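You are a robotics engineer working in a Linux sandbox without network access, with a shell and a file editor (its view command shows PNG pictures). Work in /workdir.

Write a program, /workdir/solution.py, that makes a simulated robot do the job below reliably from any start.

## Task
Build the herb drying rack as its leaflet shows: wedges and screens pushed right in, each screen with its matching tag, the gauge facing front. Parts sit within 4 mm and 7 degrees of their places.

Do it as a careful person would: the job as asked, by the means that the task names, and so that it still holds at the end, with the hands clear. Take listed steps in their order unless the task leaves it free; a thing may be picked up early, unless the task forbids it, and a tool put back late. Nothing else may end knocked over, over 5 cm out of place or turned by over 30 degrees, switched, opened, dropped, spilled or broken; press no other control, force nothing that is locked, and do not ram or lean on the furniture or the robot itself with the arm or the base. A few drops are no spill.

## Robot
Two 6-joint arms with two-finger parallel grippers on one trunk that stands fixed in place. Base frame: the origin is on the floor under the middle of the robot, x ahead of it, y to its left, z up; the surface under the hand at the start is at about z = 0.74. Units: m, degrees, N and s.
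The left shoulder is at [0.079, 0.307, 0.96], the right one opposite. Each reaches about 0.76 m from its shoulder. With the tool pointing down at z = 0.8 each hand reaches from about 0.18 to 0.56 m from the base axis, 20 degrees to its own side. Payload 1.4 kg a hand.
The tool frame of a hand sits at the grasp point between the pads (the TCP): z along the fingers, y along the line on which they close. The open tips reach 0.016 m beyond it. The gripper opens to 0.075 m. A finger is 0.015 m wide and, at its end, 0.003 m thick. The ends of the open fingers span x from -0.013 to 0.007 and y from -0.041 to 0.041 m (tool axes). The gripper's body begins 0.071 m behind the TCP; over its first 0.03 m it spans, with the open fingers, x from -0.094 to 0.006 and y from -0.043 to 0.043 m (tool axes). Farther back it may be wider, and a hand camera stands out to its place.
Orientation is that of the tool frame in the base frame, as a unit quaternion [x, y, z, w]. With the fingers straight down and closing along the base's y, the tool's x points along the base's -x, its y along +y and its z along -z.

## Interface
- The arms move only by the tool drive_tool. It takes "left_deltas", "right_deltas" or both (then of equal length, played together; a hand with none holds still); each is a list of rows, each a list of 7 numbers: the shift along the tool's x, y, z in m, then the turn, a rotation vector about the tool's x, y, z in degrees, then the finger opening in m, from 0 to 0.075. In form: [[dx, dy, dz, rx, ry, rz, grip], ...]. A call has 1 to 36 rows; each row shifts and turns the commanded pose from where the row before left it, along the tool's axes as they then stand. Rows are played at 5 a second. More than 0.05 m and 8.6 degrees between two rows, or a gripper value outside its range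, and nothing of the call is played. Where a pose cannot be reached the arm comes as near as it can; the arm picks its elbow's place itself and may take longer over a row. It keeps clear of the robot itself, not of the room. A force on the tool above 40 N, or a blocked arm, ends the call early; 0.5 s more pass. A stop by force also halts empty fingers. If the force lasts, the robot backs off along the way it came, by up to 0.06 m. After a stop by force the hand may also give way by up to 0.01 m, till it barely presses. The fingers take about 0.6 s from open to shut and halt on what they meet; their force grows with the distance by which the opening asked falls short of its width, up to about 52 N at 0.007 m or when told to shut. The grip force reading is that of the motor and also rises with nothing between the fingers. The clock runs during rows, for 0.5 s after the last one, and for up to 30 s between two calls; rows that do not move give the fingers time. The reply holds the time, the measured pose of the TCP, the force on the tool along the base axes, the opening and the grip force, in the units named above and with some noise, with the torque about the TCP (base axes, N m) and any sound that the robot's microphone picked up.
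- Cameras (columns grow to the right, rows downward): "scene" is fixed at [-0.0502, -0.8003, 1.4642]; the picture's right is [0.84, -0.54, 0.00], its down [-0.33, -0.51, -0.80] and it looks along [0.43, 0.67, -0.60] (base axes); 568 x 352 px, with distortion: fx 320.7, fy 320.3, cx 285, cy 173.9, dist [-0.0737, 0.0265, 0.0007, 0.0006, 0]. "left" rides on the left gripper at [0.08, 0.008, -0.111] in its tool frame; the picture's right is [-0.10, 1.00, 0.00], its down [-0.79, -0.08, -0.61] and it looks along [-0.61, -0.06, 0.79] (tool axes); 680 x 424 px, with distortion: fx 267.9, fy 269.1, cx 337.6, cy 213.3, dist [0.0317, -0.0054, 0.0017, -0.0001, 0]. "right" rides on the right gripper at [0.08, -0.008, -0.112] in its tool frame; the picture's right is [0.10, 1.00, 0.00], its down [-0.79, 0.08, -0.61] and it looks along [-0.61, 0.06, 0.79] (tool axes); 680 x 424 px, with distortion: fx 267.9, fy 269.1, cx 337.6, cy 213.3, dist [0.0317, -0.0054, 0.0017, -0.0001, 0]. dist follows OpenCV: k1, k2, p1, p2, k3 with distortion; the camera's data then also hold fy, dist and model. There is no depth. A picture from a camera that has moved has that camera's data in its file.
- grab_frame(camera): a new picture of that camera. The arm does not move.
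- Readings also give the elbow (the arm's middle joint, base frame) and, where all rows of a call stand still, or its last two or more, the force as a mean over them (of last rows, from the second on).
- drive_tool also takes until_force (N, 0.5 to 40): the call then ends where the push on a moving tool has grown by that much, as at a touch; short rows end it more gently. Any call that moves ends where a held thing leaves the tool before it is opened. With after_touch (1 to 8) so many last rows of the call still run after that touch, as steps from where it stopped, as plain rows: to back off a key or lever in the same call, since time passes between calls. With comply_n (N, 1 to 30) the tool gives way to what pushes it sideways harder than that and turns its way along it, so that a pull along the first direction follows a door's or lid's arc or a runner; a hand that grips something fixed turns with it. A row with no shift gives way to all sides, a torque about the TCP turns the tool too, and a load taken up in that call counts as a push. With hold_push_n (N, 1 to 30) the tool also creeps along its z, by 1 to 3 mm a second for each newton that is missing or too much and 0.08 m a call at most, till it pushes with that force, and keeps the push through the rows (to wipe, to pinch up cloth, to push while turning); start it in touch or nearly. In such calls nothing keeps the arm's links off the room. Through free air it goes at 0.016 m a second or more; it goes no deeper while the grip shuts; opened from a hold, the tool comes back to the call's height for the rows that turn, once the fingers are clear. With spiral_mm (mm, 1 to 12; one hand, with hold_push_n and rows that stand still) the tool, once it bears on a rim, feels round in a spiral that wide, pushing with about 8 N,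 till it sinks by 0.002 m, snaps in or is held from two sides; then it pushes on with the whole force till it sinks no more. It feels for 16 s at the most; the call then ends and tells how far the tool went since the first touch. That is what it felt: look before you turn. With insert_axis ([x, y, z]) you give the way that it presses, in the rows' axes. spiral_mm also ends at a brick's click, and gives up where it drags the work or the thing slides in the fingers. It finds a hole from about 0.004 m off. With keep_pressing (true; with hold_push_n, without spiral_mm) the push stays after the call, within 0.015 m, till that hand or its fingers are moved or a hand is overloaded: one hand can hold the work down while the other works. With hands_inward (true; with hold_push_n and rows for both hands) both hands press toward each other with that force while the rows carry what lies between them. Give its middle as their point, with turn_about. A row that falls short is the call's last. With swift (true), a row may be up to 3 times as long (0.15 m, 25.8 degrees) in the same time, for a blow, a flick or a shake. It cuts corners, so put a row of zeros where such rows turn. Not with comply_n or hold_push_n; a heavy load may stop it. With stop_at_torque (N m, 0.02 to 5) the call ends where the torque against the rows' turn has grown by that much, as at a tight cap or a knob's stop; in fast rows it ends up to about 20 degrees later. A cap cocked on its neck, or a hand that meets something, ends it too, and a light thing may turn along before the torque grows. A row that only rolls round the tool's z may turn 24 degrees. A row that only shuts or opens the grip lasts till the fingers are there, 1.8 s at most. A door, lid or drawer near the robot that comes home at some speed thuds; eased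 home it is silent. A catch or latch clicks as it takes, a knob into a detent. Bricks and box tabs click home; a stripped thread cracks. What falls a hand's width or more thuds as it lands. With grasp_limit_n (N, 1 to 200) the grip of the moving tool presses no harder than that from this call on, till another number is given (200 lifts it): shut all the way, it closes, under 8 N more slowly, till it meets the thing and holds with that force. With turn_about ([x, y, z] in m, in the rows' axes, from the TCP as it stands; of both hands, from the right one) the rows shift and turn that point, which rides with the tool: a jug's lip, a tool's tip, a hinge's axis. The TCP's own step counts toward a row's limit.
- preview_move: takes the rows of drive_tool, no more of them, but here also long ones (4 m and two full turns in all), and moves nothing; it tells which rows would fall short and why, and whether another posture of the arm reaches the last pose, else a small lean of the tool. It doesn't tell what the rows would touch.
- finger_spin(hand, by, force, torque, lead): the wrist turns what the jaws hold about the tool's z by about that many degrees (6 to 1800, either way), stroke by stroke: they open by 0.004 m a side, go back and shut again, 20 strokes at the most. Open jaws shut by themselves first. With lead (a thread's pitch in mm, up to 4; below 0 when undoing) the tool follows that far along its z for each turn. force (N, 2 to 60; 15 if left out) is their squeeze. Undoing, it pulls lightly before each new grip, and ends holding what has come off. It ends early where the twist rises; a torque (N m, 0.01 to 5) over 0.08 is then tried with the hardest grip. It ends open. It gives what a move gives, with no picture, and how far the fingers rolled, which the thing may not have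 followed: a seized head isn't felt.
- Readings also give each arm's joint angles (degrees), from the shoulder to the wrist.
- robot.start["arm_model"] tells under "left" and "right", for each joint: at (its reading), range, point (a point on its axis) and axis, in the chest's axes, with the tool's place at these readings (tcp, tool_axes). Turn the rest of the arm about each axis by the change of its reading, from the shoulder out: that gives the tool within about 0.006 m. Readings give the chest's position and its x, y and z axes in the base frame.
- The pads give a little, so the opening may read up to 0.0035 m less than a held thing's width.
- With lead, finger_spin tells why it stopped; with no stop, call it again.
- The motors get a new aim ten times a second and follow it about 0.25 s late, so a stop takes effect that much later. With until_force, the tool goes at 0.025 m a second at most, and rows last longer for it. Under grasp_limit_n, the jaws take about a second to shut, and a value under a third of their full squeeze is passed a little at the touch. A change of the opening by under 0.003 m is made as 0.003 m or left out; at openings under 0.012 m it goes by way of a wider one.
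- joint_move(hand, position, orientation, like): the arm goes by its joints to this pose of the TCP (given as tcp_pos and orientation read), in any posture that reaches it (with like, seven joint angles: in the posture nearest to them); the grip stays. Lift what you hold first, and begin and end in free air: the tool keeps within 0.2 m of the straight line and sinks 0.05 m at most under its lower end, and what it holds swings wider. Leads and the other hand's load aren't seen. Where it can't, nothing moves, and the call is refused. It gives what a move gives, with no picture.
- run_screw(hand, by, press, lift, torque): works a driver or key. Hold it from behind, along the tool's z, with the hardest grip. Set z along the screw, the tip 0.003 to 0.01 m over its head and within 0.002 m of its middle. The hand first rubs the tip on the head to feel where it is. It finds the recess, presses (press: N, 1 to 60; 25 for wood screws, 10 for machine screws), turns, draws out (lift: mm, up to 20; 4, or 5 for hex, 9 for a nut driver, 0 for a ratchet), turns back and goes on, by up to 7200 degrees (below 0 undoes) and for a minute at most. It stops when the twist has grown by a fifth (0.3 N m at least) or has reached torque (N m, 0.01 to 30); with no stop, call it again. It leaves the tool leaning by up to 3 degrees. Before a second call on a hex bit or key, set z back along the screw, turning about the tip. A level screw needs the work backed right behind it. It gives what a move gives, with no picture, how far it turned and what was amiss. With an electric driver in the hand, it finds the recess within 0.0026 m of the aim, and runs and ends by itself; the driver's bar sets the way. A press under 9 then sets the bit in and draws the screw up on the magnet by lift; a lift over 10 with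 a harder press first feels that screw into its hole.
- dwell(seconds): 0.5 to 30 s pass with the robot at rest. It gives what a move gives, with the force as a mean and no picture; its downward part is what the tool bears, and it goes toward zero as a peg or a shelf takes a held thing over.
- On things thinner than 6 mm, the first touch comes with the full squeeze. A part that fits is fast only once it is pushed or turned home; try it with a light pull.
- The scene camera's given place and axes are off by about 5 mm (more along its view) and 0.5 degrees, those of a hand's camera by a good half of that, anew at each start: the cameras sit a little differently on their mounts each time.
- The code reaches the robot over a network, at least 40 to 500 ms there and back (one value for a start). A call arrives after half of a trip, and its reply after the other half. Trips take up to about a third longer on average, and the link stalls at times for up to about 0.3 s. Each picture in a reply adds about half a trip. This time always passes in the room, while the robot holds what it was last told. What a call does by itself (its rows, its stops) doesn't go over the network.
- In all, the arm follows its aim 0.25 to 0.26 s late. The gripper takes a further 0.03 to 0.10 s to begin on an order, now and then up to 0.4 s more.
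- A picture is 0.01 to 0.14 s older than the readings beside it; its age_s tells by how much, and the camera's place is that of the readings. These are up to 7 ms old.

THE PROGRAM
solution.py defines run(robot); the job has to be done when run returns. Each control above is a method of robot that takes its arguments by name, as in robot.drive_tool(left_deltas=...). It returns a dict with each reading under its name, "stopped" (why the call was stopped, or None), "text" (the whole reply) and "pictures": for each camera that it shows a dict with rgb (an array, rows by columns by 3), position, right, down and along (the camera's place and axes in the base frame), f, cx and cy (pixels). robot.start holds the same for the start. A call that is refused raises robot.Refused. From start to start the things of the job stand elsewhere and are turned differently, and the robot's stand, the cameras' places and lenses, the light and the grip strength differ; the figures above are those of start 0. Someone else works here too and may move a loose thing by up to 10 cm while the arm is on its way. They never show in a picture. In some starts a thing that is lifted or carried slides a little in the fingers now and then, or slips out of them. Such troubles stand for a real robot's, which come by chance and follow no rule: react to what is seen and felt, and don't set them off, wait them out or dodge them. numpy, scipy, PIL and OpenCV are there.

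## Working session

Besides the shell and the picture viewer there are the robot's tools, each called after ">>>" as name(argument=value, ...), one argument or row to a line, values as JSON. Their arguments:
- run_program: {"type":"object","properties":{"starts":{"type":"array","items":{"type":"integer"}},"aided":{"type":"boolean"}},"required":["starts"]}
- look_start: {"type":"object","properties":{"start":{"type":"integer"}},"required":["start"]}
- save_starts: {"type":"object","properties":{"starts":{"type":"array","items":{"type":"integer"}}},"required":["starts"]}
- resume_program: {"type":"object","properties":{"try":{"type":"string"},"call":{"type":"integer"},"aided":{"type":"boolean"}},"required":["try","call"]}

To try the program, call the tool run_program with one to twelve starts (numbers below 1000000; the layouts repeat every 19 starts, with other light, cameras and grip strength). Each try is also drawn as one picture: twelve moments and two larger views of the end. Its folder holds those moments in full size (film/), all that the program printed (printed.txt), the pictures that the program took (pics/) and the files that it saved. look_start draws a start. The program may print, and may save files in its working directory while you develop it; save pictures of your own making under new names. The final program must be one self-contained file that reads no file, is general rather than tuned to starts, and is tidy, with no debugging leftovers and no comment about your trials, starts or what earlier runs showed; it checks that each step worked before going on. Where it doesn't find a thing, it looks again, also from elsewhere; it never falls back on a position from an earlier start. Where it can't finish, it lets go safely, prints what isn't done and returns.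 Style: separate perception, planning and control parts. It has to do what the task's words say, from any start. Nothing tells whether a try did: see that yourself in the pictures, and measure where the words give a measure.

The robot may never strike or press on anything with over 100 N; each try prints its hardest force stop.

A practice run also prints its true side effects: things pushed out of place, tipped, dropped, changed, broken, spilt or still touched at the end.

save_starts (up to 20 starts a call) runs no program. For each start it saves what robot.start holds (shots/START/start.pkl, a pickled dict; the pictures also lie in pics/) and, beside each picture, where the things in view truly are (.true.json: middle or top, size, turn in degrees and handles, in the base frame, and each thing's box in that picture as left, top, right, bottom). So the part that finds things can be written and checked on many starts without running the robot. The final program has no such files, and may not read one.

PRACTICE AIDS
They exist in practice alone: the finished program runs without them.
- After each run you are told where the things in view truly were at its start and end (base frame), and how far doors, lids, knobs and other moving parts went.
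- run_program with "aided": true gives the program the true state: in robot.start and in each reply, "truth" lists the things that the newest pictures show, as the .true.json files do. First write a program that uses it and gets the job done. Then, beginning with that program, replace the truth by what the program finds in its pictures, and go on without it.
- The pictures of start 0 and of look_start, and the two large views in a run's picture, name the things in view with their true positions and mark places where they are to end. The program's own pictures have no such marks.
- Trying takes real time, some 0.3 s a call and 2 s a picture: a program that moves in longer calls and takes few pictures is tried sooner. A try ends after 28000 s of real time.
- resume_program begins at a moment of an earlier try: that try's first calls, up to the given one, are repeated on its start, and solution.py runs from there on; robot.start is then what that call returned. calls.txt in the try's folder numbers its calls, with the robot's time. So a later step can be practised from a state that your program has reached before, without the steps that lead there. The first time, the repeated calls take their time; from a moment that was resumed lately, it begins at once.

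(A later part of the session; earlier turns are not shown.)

```bash
cd /workdir && cat src/42_picture.py
```

```text
# ==================================================================================================
# Perception: edges and colours in a picture
# ==================================================================================================

GAMMA = 2.2
DARK_FLOOR = (25 / 255) ** GAMMA
EDGE_BINS = 12
COLOUR_WEIGHT = 0.7
EVIDENCE_UNIT = 1 / 40

# Each paint's hue in degrees and its saturation, each followed by its tolerance.
PAINTS = {
    "teal": (120, 65, 0.2, 0.17), "pine": (29, 9, 0.58, 0.2), "cherry": (22, 6, 0.62, 0.15),
    "walnut": (22, 6, 0.6, 0.15), "red": (7, 8, 0.72, 0.2), "brass": (36, 16, 0.85, 0.24),
    "dial": (40, 120, 0.1, 0.28), "nettle": (86, 22, 0.65, 0.28), "nettle bed": (78, 18, 0.7, 0.3),
    "calendula": (25, 8, 0.92, 0.19), "calendula bed": (25, 8, 0.95, 0.2), "lavender": (295, 35, 0.42, 0.22),
    "lavender bed": (295, 35, 0.42, 0.22), "chamomile": (44, 11, 0.8, 0.26), "chamomile bed": (42, 10, 0.72, 0.28),
}


class Lens:
    """A pinhole camera; pictures are straightened to fit it."""

    def __init__(self, data):
        self.height, self.width = data["rgb"].shape[:2]
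        self.focal, self.middle = data["f"], np.array([data["cx"], data["cy"]])
        actual, ideal = (np.array([[data["f"], 0, data["cx"]], [0, fy, data["cy"]], [0, 0, 1]])
                         for fy in (data.get("fy", data["f"]), data["f"]))
        self.maps = cv2.initUndistortRectifyMap(actual, np.array(data.get("dist", np.zeros(5)), float), None, ideal,
                                                (self.width, self.height), cv2.CV_32FC1)
        self.usable = cv2.erode(self.straighten(np.ones((self.height, self.width), np.float32)), np.ones((9, 9)),
                                borderValue=0) > 0.99

    def straighten(self, image):
        return cv2.remap(image, *self.maps, cv2.INTER_CUBIC)

    def pixels(self, points):
        """The pixels of points in the camera's axes."""
        return points[..., :2] / np.maximum(points[..., 2:], 1e-3) * self.focal + self.middle

    def cells(self, points, step=1):
        """The same as indices into a flattened image, which may be coarser by a step; points out of
        view land on the unusable border."""
        scale = np.float32(self.focal / step) / np.maximum(points[..., 2], np.float32(1e-3))
        columns, rows = (np.clip(points[..., axis] * scale + np.float32((self.middle[axis] + 0.5) / step), 0, size // step - 1)
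                         .astype(np.int32) for axis, size in enumerate((self.width, self.height)))
        return rows * (self.width // step) + columns

    def shows(self, points):
        return self.usable.take(self.cells(points)) & (points[..., 2] > 0.03)

    def rays(self, pixels):
        return np.concatenate([(pixels - self.middle) / self.focal, np.ones(pixels.shape[:-1] + (1,))], -1)


def colour_contrast(change):
    """One number for a relative change of the three colours, with weight on a change of hue."""
    grey = change.mean(-1, keepdims=True)
    return np.sqrt(grey[..., 0] ** 2 + 4 * ((change - grey) ** 2).sum(-1))


def edge_strength(contrast):
    return np.clip((contrast - 0.04) / 0.2, 0, 1)


def direction_bins(normal_u, normal_v):
    slopes = normal_v / (np.abs(normal_u) + np.float32(1e-12)) * np.sign(normal_u + np.float32(1e-20))
    return (np.arctan(slopes) * np.float32(EDGE_BINS / np.pi) + np.float32(EDGE_BINS + 0.5)).astype(np.int32) % EDGE_BINS


def map_step(sigma):
    """By how much a map with this blur may be coarser than the picture."""
    return 1 if sigma <= 2 else 2 if sigma <= 4 else 4


def coarser(image, step):
    size = image.shape[1] // step, image.shape[0] // step
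    return cv2.resize(image[:size[1] * step, :size[0] * step].astype(np.float32), size, interpolation=cv2.INTER_AREA)


def blurred(image, sigma, step):
    """A blurred copy of an image, coarser by a step."""
    working = map_step(sigma)
    result = cv2.GaussianBlur(coarser(image, working), (0, 0), sigma / working)
    return cv2.resize(result, (image.shape[1] // step, image.shape[0] // step))


def packed(evidence):
    return np.clip(np.rint(evidence / EVIDENCE_UNIT), -127, 127).astype(np.int8)


class Picture:
    """A hand camera's picture.  pose is where it was taken from, free marks what the arms don't hide."""

    def __init__(self, rgb, lens, arm, free):
        self.lens, self.arm, self.free = lens, arm, free
        self.light = np.maximum(lens.straighten((rgb.astype(np.float32) / 255) ** GAMMA), 0)
        self.pose = arm.camera.pose
        self.matched, self.fits = False, {}
        self._maps = {}

    def edge_offsets(self, pixels, normals, sigma):
        """How far across from each pixel the picture has an edge, and how sure that is (0 to 1)."""
        across = np.arange(-int(3 * sigma) - 2, int(3 * sigma) + 2.1, 0.5)
        along = np.linspace(-2, 2, 3)
        grid = (pixels[:, None, None] + across[:, None, None] * normals[:, None, None]
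                + along[:, None] * (normals[:, ::-1] * (-1, 1))[:, None, None]).astype(np.float32)
        grid = grid.reshape(len(pixels), -1, 2)
        profile = cv2.remap(self.light, grid, None, cv2.INTER_LINEAR, borderMode=cv2.BORDER_REPLICATE)
        profile = profile.reshape(len(pixels), len(across), len(along), 3).mean(2)
        level = profile.mean((1, 2), keepdims=True) + DARK_FLOOR
        contrast = colour_contrast((profile[:, 4:] - profile[:, :-4]) / level / GAMMA)
        before, here, after = contrast[:, :-2], contrast[:, 1:-1], contrast[:, 2:]
        peak = (here >= before) & (here > after)
        places = across[3:-3] + peak * 0.25 * (before - after) / np.minimum(before - 2 * here + after, -1e-9)
        weights = peak * edge_strength(here) * np.exp(-0.5 * (places / sigma) ** 2)
        total = weights.sum(1)
        return (weights * places).sum(1) / (total + 1e-9), total / (total + 0.15)

    def shows(self, points):
        """Whether points, in the board's frame, fall on free pixels."""
        return self.free.take(self.lens.cells(transform(invert(self.pose), points)))

    @cached_property
    def _thin_edges(self):
        """The pixels on thinned edges: their flat indices, strengths and directions."""
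        logs = cv2.GaussianBlur(np.log(self.light + DARK_FLOOR) / GAMMA, (0, 0), 0.7)
        grey = logs.mean(2, keepdims=True)
        channels = np.concatenate([grey, 2 * (logs - grey)], 2)
        du, dv = (cv2.Sobel(channels, cv2.CV_32F, *order, scale=0.3) for order in ((1, 0), (0, 1)))
        uu, vv, uv = (np.einsum("ijk,ijk->ij", a, b) for a, b in ((du, du), (dv, dv), (du, dv)))
        contrast, angle = np.sqrt(np.hypot(uu - vv, 2 * uv)), 0.5 * np.arctan2(2 * uv, uu - vv)
        rows, columns = np.indices(angle.shape, np.float32)
        strength = edge_strength(contrast) * self.free
        for sign in (1, -1):
            beside = cv2.remap(contrast, columns + sign * np.cos(angle), rows + sign * np.sin(angle), cv2.INTER_LINEAR)
            strength[contrast < beside] = 0
        indices = np.flatnonzero(strength)
        return indices, strength.take(indices), angle.take(indices)

    def edge_evidence(self, bins, points, sigma):
        """For points in the camera's axes, the log odds of an edge of some direction near each,
        against the clutter around."""
        step = map_step(sigma)
        if sigma not in self._maps:
            indices, strength, angle = self._thin_edges
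            floor, free, edges, maps = 0.03 / sigma, coarser(self.free, step) > 0.9, np.zeros(self.free.shape, np.float32), []
            for direction in np.arange(EDGE_BINS) * np.pi / EDGE_BINS:
                edges.put(indices, strength * np.exp(11 * (np.cos(2 * (angle - direction)) - 1)))
                near, around = blurred(edges, sigma, step), blurred(edges, 8 + 3 * sigma, step)
                maps.append(packed(np.log((floor + near) / (floor + around)) * free))
            self._maps[sigma] = np.array(maps)
        maps = self._maps[sigma]
        return maps.take(bins * maps[0].size + self.lens.cells(points, step)) * np.float32(EVIDENCE_UNIT)

    @cached_property
    def _hsv(self):
        return cv2.cvtColor(coarser(self.light, 2) ** np.float32(1 / GAMMA), cv2.COLOR_RGB2HSV)

    def paint_evidence(self, paint, points, sigma, spot=False):
        """For points in the camera's axes, from -1 to 1, whether they have a paint's colour.  For a
        mere spot of it, wide stretches of that colour count for little."""
        step, key = max(2, map_step(sigma)), (paint, sigma, spot)
        if key not in self._maps:
            hue, hue_tolerance, saturation, saturation_tolerance = PAINTS[paint]
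            hues, saturations, values = cv2.split(self._hsv)
            off = np.square(np.square(((hues - hue + 180) % 360 - 180) / hue_tolerance))
            off += np.square(np.square((saturations - saturation) / saturation_tolerance))
            evidence = (2 / (1 + off) - 1) * np.clip((values - 0.03) / 0.07, 0, 1) * coarser(self.free, 2)
            evidence[(evidence < 0) & (values > 0.97)] *= 0.2
            if spot:
                evidence -= np.clip(1.5 * blurred(np.maximum(evidence, 0), 16, 1) - 0.4, 0, 1) * (evidence > 0)
            self._maps[key] = packed(blurred(evidence, sigma / 2, step // 2) * (coarser(self.free, step) > 0.9))
        return self._maps[key].take(self.lens.cells(points, step)) * np.float32(EVIDENCE_UNIT)


def edge_geometry(lens, camera, edges):
    """For edge samples in the board's frame: pixels, normals in the picture, how each sample moves
    along its normal with a twist of its body, and pixels per metre across and along the edge."""
    local = edges.moved(invert(camera))
    depth = np.maximum(local.points[:, 2:], 1e-3)
    slopes = local.points[:, :2] / depth
    tangents = (local.ways[:, :2] - slopes * local.ways[:, 2:]) * lens.focal / depth
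    normals = unit(tangents)[:, ::-1] * (-1, 1)
    pushes = np.column_stack([normals, -(normals * slopes).sum(1)]) * lens.focal / depth @ camera[:3, :3].T
    return (lens.pixels(local.points), normals, np.hstack([pushes, np.cross(edges.points, pushes)]),
            length(pushes), length(tangents))


def edge_weights(trust, lines, across_scale, along_pixels):
    """Weights of edge samples, such that a whole line counts no more than its model is worth."""
    weights = trust * np.minimum(along_pixels / 3, 1) / 0.5 ** 2
    line_variance = 0.25 ** 2 + (0.2 * MM * across_scale) ** 2
    return weights / (1 + 0.5 * line_variance * np.bincount(lines, weights)[lines])


def edge_equations(picture, camera, body, edges, sigma):
    """The normal equations for the twist that would lay edges of a body on those of a picture."""
    pixels, normals, rows, across, along = edge_geometry(picture.lens, camera, edges.moved(body.pose))
    offsets, trust = picture.edge_offsets(pixels, normals, sigma)
    weights = edge_weights(trust, edges.labels, across, along * body.shape.spacing) / max(1, sigma) ** 2
    return (rows.T * weights) @ rows, rows.T @ (weights * offsets)


def applied(matrices, vectors):
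    """Each of many matrices times each of many vectors, with the components on the last axis."""
    products = matrices.reshape(-1, vectors.shape[1]).astype(np.float32) @ vectors.T.astype(np.float32)
    return np.swapaxes(products.reshape(len(matrices), -1, len(vectors)), 1, 2)


def match_scores(shape, poses, picture, sigma, hidden=(False, False)):
    """How well a shape, at each of many poses, explains the edges and colours of a picture.  hidden
    marks edge and face samples to leave out.  The more blurred the picture, the fewer samples are used."""
    every = 1 + sigma // 2
    (edges, edges_seen), (faces, faces_seen) = ((samples[::every], (seen & ~np.asarray(out))[:, ::every])
                                                for (samples, seen), out in zip(shape.sketch, hidden))
    placed = invert(picture.pose) @ poses
    views = np.argmax((invert(placed)[:, :3, 3] - shape.centre).astype(np.float32) @ VIEW_DIRECTIONS.T, 1)
    rotations = placed[:, :3, :3]
    carried = np.concatenate([rotations, np.cross(placed[:, :3, 3:], rotations, axis=1)], 2)[:, :2]
    normals = applied(carried, np.hstack([np.cross(edges.points, edges.ways), edges.ways]))
    points = applied(placed[:, :3], np.pad(edges.points, ((0, 0), (0, 1)), constant_values=1))
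    evidence = picture.edge_evidence(direction_bins(normals[..., 0], normals[..., 1]), points, sigma)
    scores = (evidence * edges_seen[views]).mean(1)
    for paint in np.unique(faces.labels):
        painted = faces.labels == paint
        points = applied(placed[:, :3], np.pad(faces.points[painted], ((0, 0), (0, 1)), constant_values=1))
        evidence = picture.paint_evidence(paint, points, sigma, shape.small) * faces_seen[:, painted][views]
        scores += COLOUR_WEIGHT * evidence.sum(1) / len(faces)
    return scores


def climb_peaks(score, samples, widths, sigmas, rng, peaks, size=14, children=60):
    """Finds separate peaks of a score, starting from rows of parameters.  Each peak gets a small
    population that evolves while the pictures are blurred less and less; weak peaks drop out.
    widths are the parameters' rough peak widths.  Returns the best rows and their scores."""
    scores = np.concatenate([score(chunk, sigmas[0]) for chunk in np.array_split(samples, 1 + len(samples) // 1500)])
    seeds = []
    while len(seeds) < peaks and np.isfinite(scores).any():
        seeds.append(samples[scores.argmax()])
        scores[length((samples - seeds[-1]) / widths) < 1.5] = -np.inf
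    groups = np.array(seeds)[:, None] + 0.6 * widths * rng.normal(size=(len(seeds), children, len(widths)))
    groups[:, 0] = seeds
    for number, sigma in enumerate(sigmas):
        scores = score(groups.reshape(-1, len(widths)), sigma).reshape(groups.shape[:2])
        kept = np.argsort(-scores.max(1))[:max(3, int(peaks * 0.85 ** number))]
        best = np.take_along_axis(groups[kept], np.argsort(-scores[kept], 1)[:, :size, None], 1)
        picks = best[np.arange(len(best))[:, None], rng.integers(size, size=(3, len(best), children))]
        trials = (picks[0] + best[:, :1]) / 2 + rng.uniform(0.3, 1.1, picks.shape[1:3] + (1,)) * (picks[1] - picks[2])
        groups = np.concatenate([best, trials], 1)
    return best[:, 0], scores[kept].max(1)
```

```bash
cd /workdir && cat src/44_world.py src/46_find.py
```

```text
# ==================================================================================================
# Perception: fitting the estimate to pictures
# ==================================================================================================

USUAL_BOARD = shift_mm(445, -40, 752)
BOARD_SPREAD = spread((60, 90, 1), (0.02, 0.02, 5))
SEARCH_ABOVE = 2.5          # pixels of doubt from which edges are no longer matched without a search
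EDGE_SIGMAS = (2.5, 2, 1.6, 1.3, 1, 1, 0.8, 0.8)
GOOD_FIT = 0.35
GOOD_PICTURE = 0.5


def read_tool(reply, side):
    return make_pose(reply[side + "_tcp_pos"], Rotation.from_quat(reply[side + "_orientation"]).as_matrix())


def read_joints(reply, side):
    return solve_joints(invert(ARM_ROOTS[side]) @ read_tool(reply, side))


def hand_hulls(opening):
    """The faces of convex solids that cover a hand's fingers and body."""
    fingers = [(hull + opening / 2 * Y) * (1, side, 1) for hull in FINGER_HULLS for side in (1, -1)]
    return [np.unique(ConvexHull(points).equations.round(6), axis=0) - (0, 0, 0, 0.7 * MM)
            for points in [box_corners(HAND_BODY), *fingers]]


@dataclass
class Fit:
    """How a body's expected look agrees with a picture; extent is its visible edges in pixels."""
    edges: float
    colour: float
    extent: float

    @property
    def score(self):
        return self.edges + 0.4 * self.colour

    @staticmethod
    def joined(fits):
        extent = sum(fit.extent for fit in fits)
        edges, colour = sum(np.array([fit.edges, fit.colour]) * fit.extent for fit in fits) / max(extent, 1)
        return Fit(edges, colour, extent)


class Sight:
    """Everything that can hide something from an arm's camera, as it stands at one moment."""

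    def __init__(self, world, arm):
        self.lens, self.mount = world.lenses[arm], arm.camera.value
        self.bodies = [(body.shape, invert(body.pose)) for body in world.bodies if body.known]
        other = world.other_arm(arm)
        self.own_hulls, self.other_hulls = hand_hulls(arm.opening), hand_hulls(other.opening)
        self.other_tool = other.pose
        behind_hand = (SPHERE_LINKS != 6) | (SPHERE_RADII != HAND_BODY_SPHERE)
        self.spheres = sphere_centres(other.links_at(other.joints))[behind_hand], SPHERE_RADII[behind_hand]

    def behind_arms(self, camera, points):
        hidden = spheres_hide(camera[:3, 3], points, *self.spheres)
        for tool, hulls in ((camera @ invert(self.mount), self.own_hulls), (self.other_tool, self.other_hulls)):
            eye, local = place_of(invert(tool), camera[:3, 3]), transform(invert(tool), points)
            for planes in hulls:
                hidden |= hull_hides(eye, local, planes)
        return hidden

    def behind_bodies(self, camera, points):
        points, hidden = points + 1.5 * MM * unit(camera[:3, 3] - points), np.zeros(len(points), bool)
        for shape, back in self.bodies:
            eye, local = place_of(back, camera[:3, 3]), transform(back, points)
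            near = boxes_hide(eye, local, shape.bounds) & ~hidden
            hidden[near] = boxes_hide(eye, local[near], shape.boxes)
        return hidden

    def sees(self, camera, points, free=None):
        """Which points are in view; a picture's free pixels may stand in for the arms."""
        local = transform(invert(camera), points)
        seen = self.lens.shows(local)
        if seen.any():
            seen[seen] = ~self.behind_arms(camera, points[seen]) if free is None else free.take(self.lens.cells(local[seen]))
            seen[seen] = ~self.behind_bodies(camera, points[seen])
        return seen

    def visible(self, camera, body, samples, free=None):
        return samples[self.sees(camera, transform(body.pose, samples.lifted()), free)]

    def free_pixels(self, camera):
        lens = self.lens
        grid = np.stack(np.meshgrid(np.arange(1.5, lens.width, 4), np.arange(1.5, lens.height, 4)), -1)
        hidden = self.behind_arms(camera, transform(camera, lens.rays(grid).reshape(-1, 3))).reshape(grid.shape[:2])
        hidden = cv2.resize(hidden.astype(np.uint8), (lens.width, lens.height), interpolation=cv2.INTER_NEAREST)
        return lens.usable & (hidden == 0)


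class World:
    """What is believed about the robot and the things, and how pictures improve that."""

    def __init__(self, start):
        self.estimate = Estimate()
        self.rng = np.random.default_rng(0)
        self.robot = self.estimate.add(Frame(None, invert(USUAL_BOARD)), np.zeros(6))
        self.estimate.loosen(self.robot, BOARD_SPREAD, np.eye(4))
        self.arms, self.lenses = [Arm(side, self.robot) for side in SIDES], {}
        for arm in self.arms:
            data = start["pictures"][arm.side]
            axes = Rotation.from_matrix(np.column_stack([data["right"], data["down"], data["along"]])).as_matrix()
            arm.camera.value = invert(read_tool(start, arm.side)) @ make_pose(data["position"], axes)
            arm.joints = read_joints(start, arm.side)
            self.estimate.add(arm.parent, ROOT_ERROR_SPREAD)
            self.estimate.add(arm, JOINT_ERROR_SPREAD)
            self.estimate.add(arm.camera, CAMERA_ERROR_SPREAD)
            self.lenses[arm] = Lens(data)
        self.board = Body("work board", board_shape())
        self.bodies = [self.board]
        self.base = self.add(Body("rack base", base_shape(), None, BASE_PLACE), spread((0.7, 0.7, 0.1), (0, 0, 0.2)))
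        self.searching = True           # whether there may be parts in places that aren't known
        self.seats = leaflet_seats()
        self.parts = [self.add(Part(seat.kind), np.zeros(6)) for seat in self.seats]
        self.first_belief = self.estimate.values(), self.estimate.covariance.copy()

    def forget(self):
        """Goes back to what was believed before the first picture."""
        self.estimate.apply(self.first_belief[0], np.zeros(self.estimate.size))
        self.estimate.covariance = self.first_belief[1].copy()

    def add(self, body, spreads):
        self.bodies.append(body)
        return self.estimate.add(body, spreads)

    def other_arm(self, arm):
        return next(other for other in self.arms if other is not arm)

    def load_of(self, arm):
        return next((body for body in self.bodies if body.parent is arm), None)

    def picture(self, arm, rgb):
        return Picture(rgb, self.lenses[arm], arm, Sight(self, arm).free_pixels(arm.camera.pose))

    def fit_of(self, picture, body, sight=None):
        sight, camera = sight or Sight(self, picture.arm), picture.pose
        edges, faces = (sight.visible(camera, body, samples, picture.free).moved(body.pose)
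                        for samples in (body.shape.edges, body.shape.sketch[1][0]))
        if len(edges) < 8:
            return Fit(0.0, 0.0, 0.0)
        _, normals, _, _, along = edge_geometry(picture.lens, camera, edges)
        bins = direction_bins(normals[:, 0], normals[:, 1])
        evidence = picture.edge_evidence(bins, transform(invert(camera), edges.points), 1)
        colour = sum(picture.paint_evidence(paint, transform(invert(camera), faces.points[faces.labels == paint]), 1).sum()
                     for paint in np.unique(faces.labels))
        return Fit(evidence @ along / along.sum(), colour / max(len(faces), 5), along.sum() * body.shape.spacing)

    def _doubt(self, arm, edges, covariance):
        """By how many pixels edges may lie from where they are expected, at one standard deviation."""
        rows = edge_geometry(self.lenses[arm], arm.camera.pose, edges)[2]
        return float(np.sqrt(np.percentile(((rows @ covariance) * rows).sum(1), 80)))

    def _search(self, picture, sight, bodies, covariance, doubt):
        """The move, in the board's frame, that best lays a rigid group of bodies on a picture."""
        picture.pose, axes = picture.arm.camera.pose, make_pose(bodies[0].centre)
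        mapping = adjoint(invert(axes))
        root = np.linalg.cholesky(mapping @ covariance @ mapping.T + 1e-12 * np.eye(6))
        placed = [(body.shape, invert(axes) @ body.pose,
                   [sight.behind_bodies(picture.pose, transform(body.pose, samples.lifted())) for samples, _ in body.shape.sketch])
                  for body in bodies]
        gain = 400 if bodies[0] is self.board else 50 / bodies[0].shape.radius

        def score(rows, sigma):
            changes = axes @ twist_pose(rows @ root.T)
            fit = sum(match_scores(shape, changes @ pose, picture, sigma, hidden) * shape.radius for shape, pose, hidden in placed)
            return gain * fit - 0.5 * (rows ** 2).sum(1)

        sigmas = [sigma for sigma in (16, 8, 4, 2) if sigma < max(doubt, 5) for _ in range(4)]
        samples = self.rng.normal(size=(30 * len(sigmas) ** 2, 6))
        best = climb_peaks(score, samples, np.full(6, 0.8), sigmas + [2, 2], self.rng, 2 * len(sigmas) - 4)[0][0]
        return axes @ twist_pose(root @ best) @ invert(axes)

    def _rough_fit(self, picture, sight, bodies, values, correction, forced):
        """Searches for a group of bodies, led by the first, if its place in the picture is in doubt;
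        returns the new correction."""
        arm, estimate, frame = picture.arm, self.estimate, bodies[0]
        edges = [sight.visible(arm.camera.pose, body, body.shape.sketch[0][0]).moved(body.pose) for body in bodies]
        bodies, edges = [b for b, e in zip(bodies, edges) if len(e) > 15 or b is self.board], Samples.joined(edges)
        if not bodies or len(edges) < 15:
            return correction
        unknowns = slice(0, estimate.size) if frame is self.board else frame.slot
        prior = estimate.covariance[unknowns, unknowns]
        jacobian = estimate.relative_jacobian(frame, arm.camera)[:, unknowns]
        covariance = jacobian @ prior @ jacobian.T
        doubt = self._doubt(arm, edges, covariance)
        if doubt < SEARCH_ABOVE and not forced:
            return correction
        change = self._search(picture, sight, bodies, covariance * (4 if forced else 1), doubt)
        wanted, correction = invert(arm.camera.pose) @ change @ frame.pose, correction.copy()
        for _ in range(4):
            jacobian = estimate.relative_jacobian(frame, arm.camera, frame.pose)[:, unknowns]
            missing = pose_twist(invert(frame.pose) @ arm.camera.pose @ wanted) + jacobian @ correction[unknowns]
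            correction[unknowns] = prior @ jacobian.T @ np.linalg.solve(jacobian @ prior @ jacobian.T + 1e-10 * np.eye(6), missing)
            estimate.apply(values, correction)
        return correction

    def _fit_edges(self, picture, bodies, forced):
        """Moves all unknowns to where the bodies' edges lie on the picture's; returns their covariance."""
        arm, estimate = picture.arm, self.estimate
        values, correction, sight = estimate.values(), np.zeros(estimate.size), Sight(self, arm)
        for body in bodies:
            group = [b for b in bodies if not isinstance(b.parent, Arm)] if body is self.board else [body]
            correction = self._rough_fit(picture, sight, group, values, correction, forced and body is self.board)
        for step, sigma in enumerate(EDGE_SIGMAS):
            if step % 4 == 0:
                sight = Sight(self, arm)
                seen = [(body, sight.visible(arm.camera.pose, body, body.shape.edges)) for body in bodies]
            information, pull = np.zeros((estimate.size, estimate.size)), np.zeros(estimate.size)
            for body, edges in seen:
                if len(edges) >= 8:
                    matrix, vector = edge_equations(picture, arm.camera.pose, body, edges, sigma)
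                    jacobian = estimate.relative_jacobian(body, arm.camera)
                    information += jacobian.T @ matrix @ jacobian
                    pull += jacobian.T @ vector
            covariance = estimate.narrowed(information)
            correction = covariance @ (pull + information @ correction)
            estimate.apply(values, correction)
        picture.pose = arm.camera.pose
        return covariance

    def fuse(self, picture):
        """Improves the estimate with a new picture.  Bodies that aren't where they were thought to be
        are left out.  Sets picture.fits, and returns whether the picture could be matched at all."""
        values, bodies = self.estimate.values(), [body for body in self.bodies if body.known]
        forced = False
        for _ in range(4):
            covariance = self._fit_edges(picture, bodies, forced)
            sight = Sight(self, picture.arm)
            fits = {body: self.fit_of(picture, body, sight) for body in bodies}
            picture.fits.update(fits)
            matched = Fit.joined(fits.values()).edges > GOOD_PICTURE
            astray = [body for body in bodies[1:] if fits[body].extent and fits[body].score < GOOD_FIT]
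            if matched and not astray:
                self.estimate.covariance = covariance
                return True
            self.estimate.apply(values, np.zeros(self.estimate.size))
            if forced and not matched and not astray:
                break
            if matched or forced:
                bodies = [body for body in bodies if body not in astray]
            forced = not matched
        picture.pose = picture.arm.camera.pose
        return False

    def lay_on(self, pictures, part, pose, spreads):
        """Takes a part to lie near a pose, fits it to earlier pictures, and returns how well they show it."""
        axes, row, information = make_pose(place_of(pose, part.shape.centre)), np.zeros(6), np.eye(6)
        root = adjoint(axes) * spreads
        part.parent, part.value, part.known = None, pose, True
        sight = Sight(self, self.arms[0])
        seen = [(picture, sight.visible(picture.pose, part, part.shape.edges, picture.free)) for picture in pictures]
        for sigma in EDGE_SIGMAS:
            information, pull = np.eye(6), -row
            for picture, edges in seen:
                if len(edges) >= 8:
                    matrix, vector = edge_equations(picture, picture.pose, part, edges, sigma)
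                    information, pull = information + root.T @ matrix @ root, pull + root.T @ vector
            row = row + np.linalg.solve(information, pull)
            part.value = axes @ twist_pose(spreads * row) @ invert(axes) @ pose
        self.estimate.reset(part, None, part.value, spreads * np.minimum(0.3 + 2 * np.sqrt(np.diag(np.linalg.inv(information))), 1), axes)
        sight = Sight(self, self.arms[0])
        return Fit.joined([self.fit_of(picture, part, sight) for picture in pictures])


# ==================================================================================================
# Perception: finding parts that lie about
# ==================================================================================================

TABLE_LEVEL = -BOARD_THICKNESS * MM
WORK_AREA = np.array([[-260, -600], [260, 520]]) * MM
LYING_FLAT = spread((2, 2, 0.15), (0.2, 0.2, 3))
LYING_ASKEW = spread(2, 4)
IN_HOLDER = spread((0.8, 0.8, 0.4), (0.3, 0.3, 1))
PICTURES_PER_POSE = 4


class Ground:
    """The heights of all that a loose part could lie on."""
    CELL = 2 * MM

    def __init__(self, world, part):
        self.origin = WORK_AREA[0] - 0.15
        self.heights = np.full(((WORK_AREA[1] + 0.15 - self.origin) / self.CELL).astype(int), TABLE_LEVEL, np.float32)
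        solids = [transform(body.pose, box_corners(box)) for body in world.bodies for box in body.shape.boxes
                  if body.known and body is not part and not isinstance(body.parent, Arm)]
        for corners in sorted(solids, key=lambda corners: corners[:, 2].max()):
            if corners[:, 2].min() < 30 * MM:
                outline = np.rint((corners[:, :2] - self.origin) / self.CELL).astype(np.int32)[:, ::-1]
                cv2.fillConvexPoly(self.heights, cv2.convexHull(outline), float(corners[:, 2].max()))
        self.heights = cv2.erode(self.heights, np.ones((3, 3)))

    def under(self, points):
        cells = np.clip(np.rint((points[..., :2] - self.origin) / self.CELL).astype(int), 0, np.array(self.heights.shape) - 1)
        return self.heights[cells[..., 0], cells[..., 1]]

    def dropped(self, points, poses):
        """The poses, raised or lowered till one of some points on them touches."""
        points = applied(poses[:, :3], np.pad(points, ((0, 0), (0, 1)), constant_values=1))
        return shifted(poses, (self.under(points) - points[..., 2]).max(-1)[..., None] * Z)


def area_grid(spacing):
    return np.stack(np.meshgrid(*(np.arange(low, high, spacing) for low, high in WORK_AREA.T)), -1).reshape(-1, 2)


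def near_board(world, places):
    return (np.abs(places) < world.board.shape.bounds[0, 3:5] + 40 * MM).all(1)


def colour_map(shape, pictures, places, ground):
    """How much some pictures show a shape's paints over places on the ground."""
    levels = [place_of(pose, shape.mass_centre)[2] for pose, _ in shape.rests]
    results, paints = [], np.unique(shape.sketch[1][0].labels)
    for level in (min(levels), min(max(levels), 30 * MM)):
        points = np.column_stack([places, ground.under(places) + level])
        totals, counts = np.zeros(len(places)), np.ones(len(places))
        for picture in pictures:
            local = transform(invert(picture.pose), points)
            totals += np.max([picture.paint_evidence(paint, local, 2, shape.small) for paint in paints], 0)
            counts += picture.shows(points)
        results.append(totals / counts)
    return np.max(results, 0)


def view_scores(shape, poses, pictures, sigma):
    """How well a shape at many poses explains the pictures that show each pose best."""
    centres = place_of(poses, shape.centre)
    weights = np.array([p.shows(centres) * np.minimum(0.25 / length(centres - p.pose[:3, 3]), 1) ** 2 for p in pictures])
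    weights[weights < np.sort(weights, 0)[-min(len(pictures), PICTURES_PER_POSE)]] = 0
    scores = np.zeros(len(poses))
    for picture, weight in zip(pictures, weights):
        if weight.any():
            scores[weight > 0] += weight[weight > 0] * match_scores(shape, poses[weight > 0], picture, sigma)
    return scores / (weights.sum(0) + 0.35)


def lying_places(world, part, pictures, near=None, reach=0.15):
    """Poses in which a part might lie, best first, each with its score and the spread to give it.
    The search covers the whole work area, or the reach around a point."""
    shape, ground, rng = part.shape, Ground(world, part), world.rng
    ways = [(pose, steady) for pose, steady in shape.rests if pose[2, 2] > 0.99 or not part.kind.level]
    rests, supports = np.array([pose for pose, _ in ways]), shape.probes[:90]
    likelihoods = np.array([steady + 20 * DEG * shape.small + 40 * DEG * (pose[2, 2] > 0.99) for pose, steady in ways])
    large, places = not shape.small, area_grid(5 * MM)
    if near is not None:
        places = places[np.argsort(length(places - near[:2]))[:int(np.pi * (reach / (5 * MM)) ** 2)]]
    odds = np.exp((4 if large else 6) * colour_map(shape, pictures, places, ground))
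    odds *= np.where(ground.under(places) > 1 * MM, 0.1, 1) * np.where(near_board(world, places), 1, 0.2)
    count = min(16000, 3000 + 12 * len(places)) if large else min(30000, 16000 + 6 * len(places))
    samples = np.column_stack([places[rng.choice(len(places), count, p=odds / odds.sum())] + rng.normal(0, 3 * MM, (count, 2)),
                               rng.normal(0, (4 if large else 18) * DEG, (count, 2)) * (rng.random((count, 1)) < 0.3),
                               rng.uniform(-np.pi, np.pi, count),
                               rng.choice(len(rests), count, p=likelihoods / likelihoods.sum())])

    def poses_of(rows, lean=1):
        upright = turn(Z, rows[:, 4]) @ rests[np.rint(rows[:, 5]).astype(int)]
        leaning = turn(X, lean * rows[:, 2]) @ turn(Y, lean * rows[:, 3]) @ upright
        return ground.dropped(supports, shifted(leaning, np.pad(rows[:, :2], ((0, 0), (0, 1)))))

    def score(rows, sigma):
        poses = poses_of(rows)
        raised = place_of(poses, shape.mass_centre)[:, 2] - rests[np.rint(rows[:, 5]).astype(int), 2] @ [*shape.mass_centre, 1]
        return view_scores(shape, poses, pictures, sigma) - 0.12 * (raised > 6 * MM) - 0.08 * length(rows[:, 2:4])

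    widths = np.array([15 * MM, 15 * MM, 2 * DEG, 2 * DEG, 12 * DEG, 1e-6] if large else
                      [7 * MM, 7 * MM, 6 * DEG, 6 * DEG, 25 * DEG, 1e-6])
    sigmas = [8, 8, 8, 4, 4, 4, 2, 2, 2, 2] if large else [4, 4, 2, 2, 2, 2, 1, 1, 1, 1]
    rows, scores = climb_peaks(score, samples, widths, sigmas, rng, 10 + count // 600)
    result = []
    for pose, flat, value in zip(poses_of(rows), poses_of(rows, 0), scores):
        under = ground.under(transform(flat, shape.mass_centre + 8 * MM * sphere_directions(12)))
        level = np.ptp(under) < 1 * MM and gap_between(pose, flat)[1] < 8 * DEG and gap_between(pose, flat)[0] < 6 * MM
        result.append((flat, value, LYING_FLAT) if level else (pose, value, LYING_ASKEW))
    for pose in HOLDER_POSES.get(part.name, ()):
        if near is None or length(pose[:2, 3] - near[:2]) < reach:
            result.append((pose, view_scores(shape, pose[None], pictures, 2)[0] + 0.1, IN_HOLDER))
    return sorted(result, key=lambda place: -place[1])


def distinct_places(places, count, distance, angle=np.pi):
    """The first few places of a list that differ from each other by a distance or an angle."""
    result = []
    for place in places:
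        gaps = [gap_between(place[0], other[0]) for other in result]
        if len(result) < count and all(shift > distance or turned > angle for shift, turned in gaps):
            result.append(place)
    return result


def best_place(world, part, close, others, near):
    """Lays a part where it best explains some close pictures of the ground near a point; returns that fit."""
    part.known = False
    places = distinct_places(lying_places(world, part, close + others, near, 35 * MM), 4, 4 * MM, 12 * DEG)
    scores = [world.lay_on(close, part, pose, spreads).score + 0.3 * score for pose, score, spreads in places]
    pose, _, spreads = places[np.argmax(scores)]
    return world.lay_on(close, part, pose, spreads)
```

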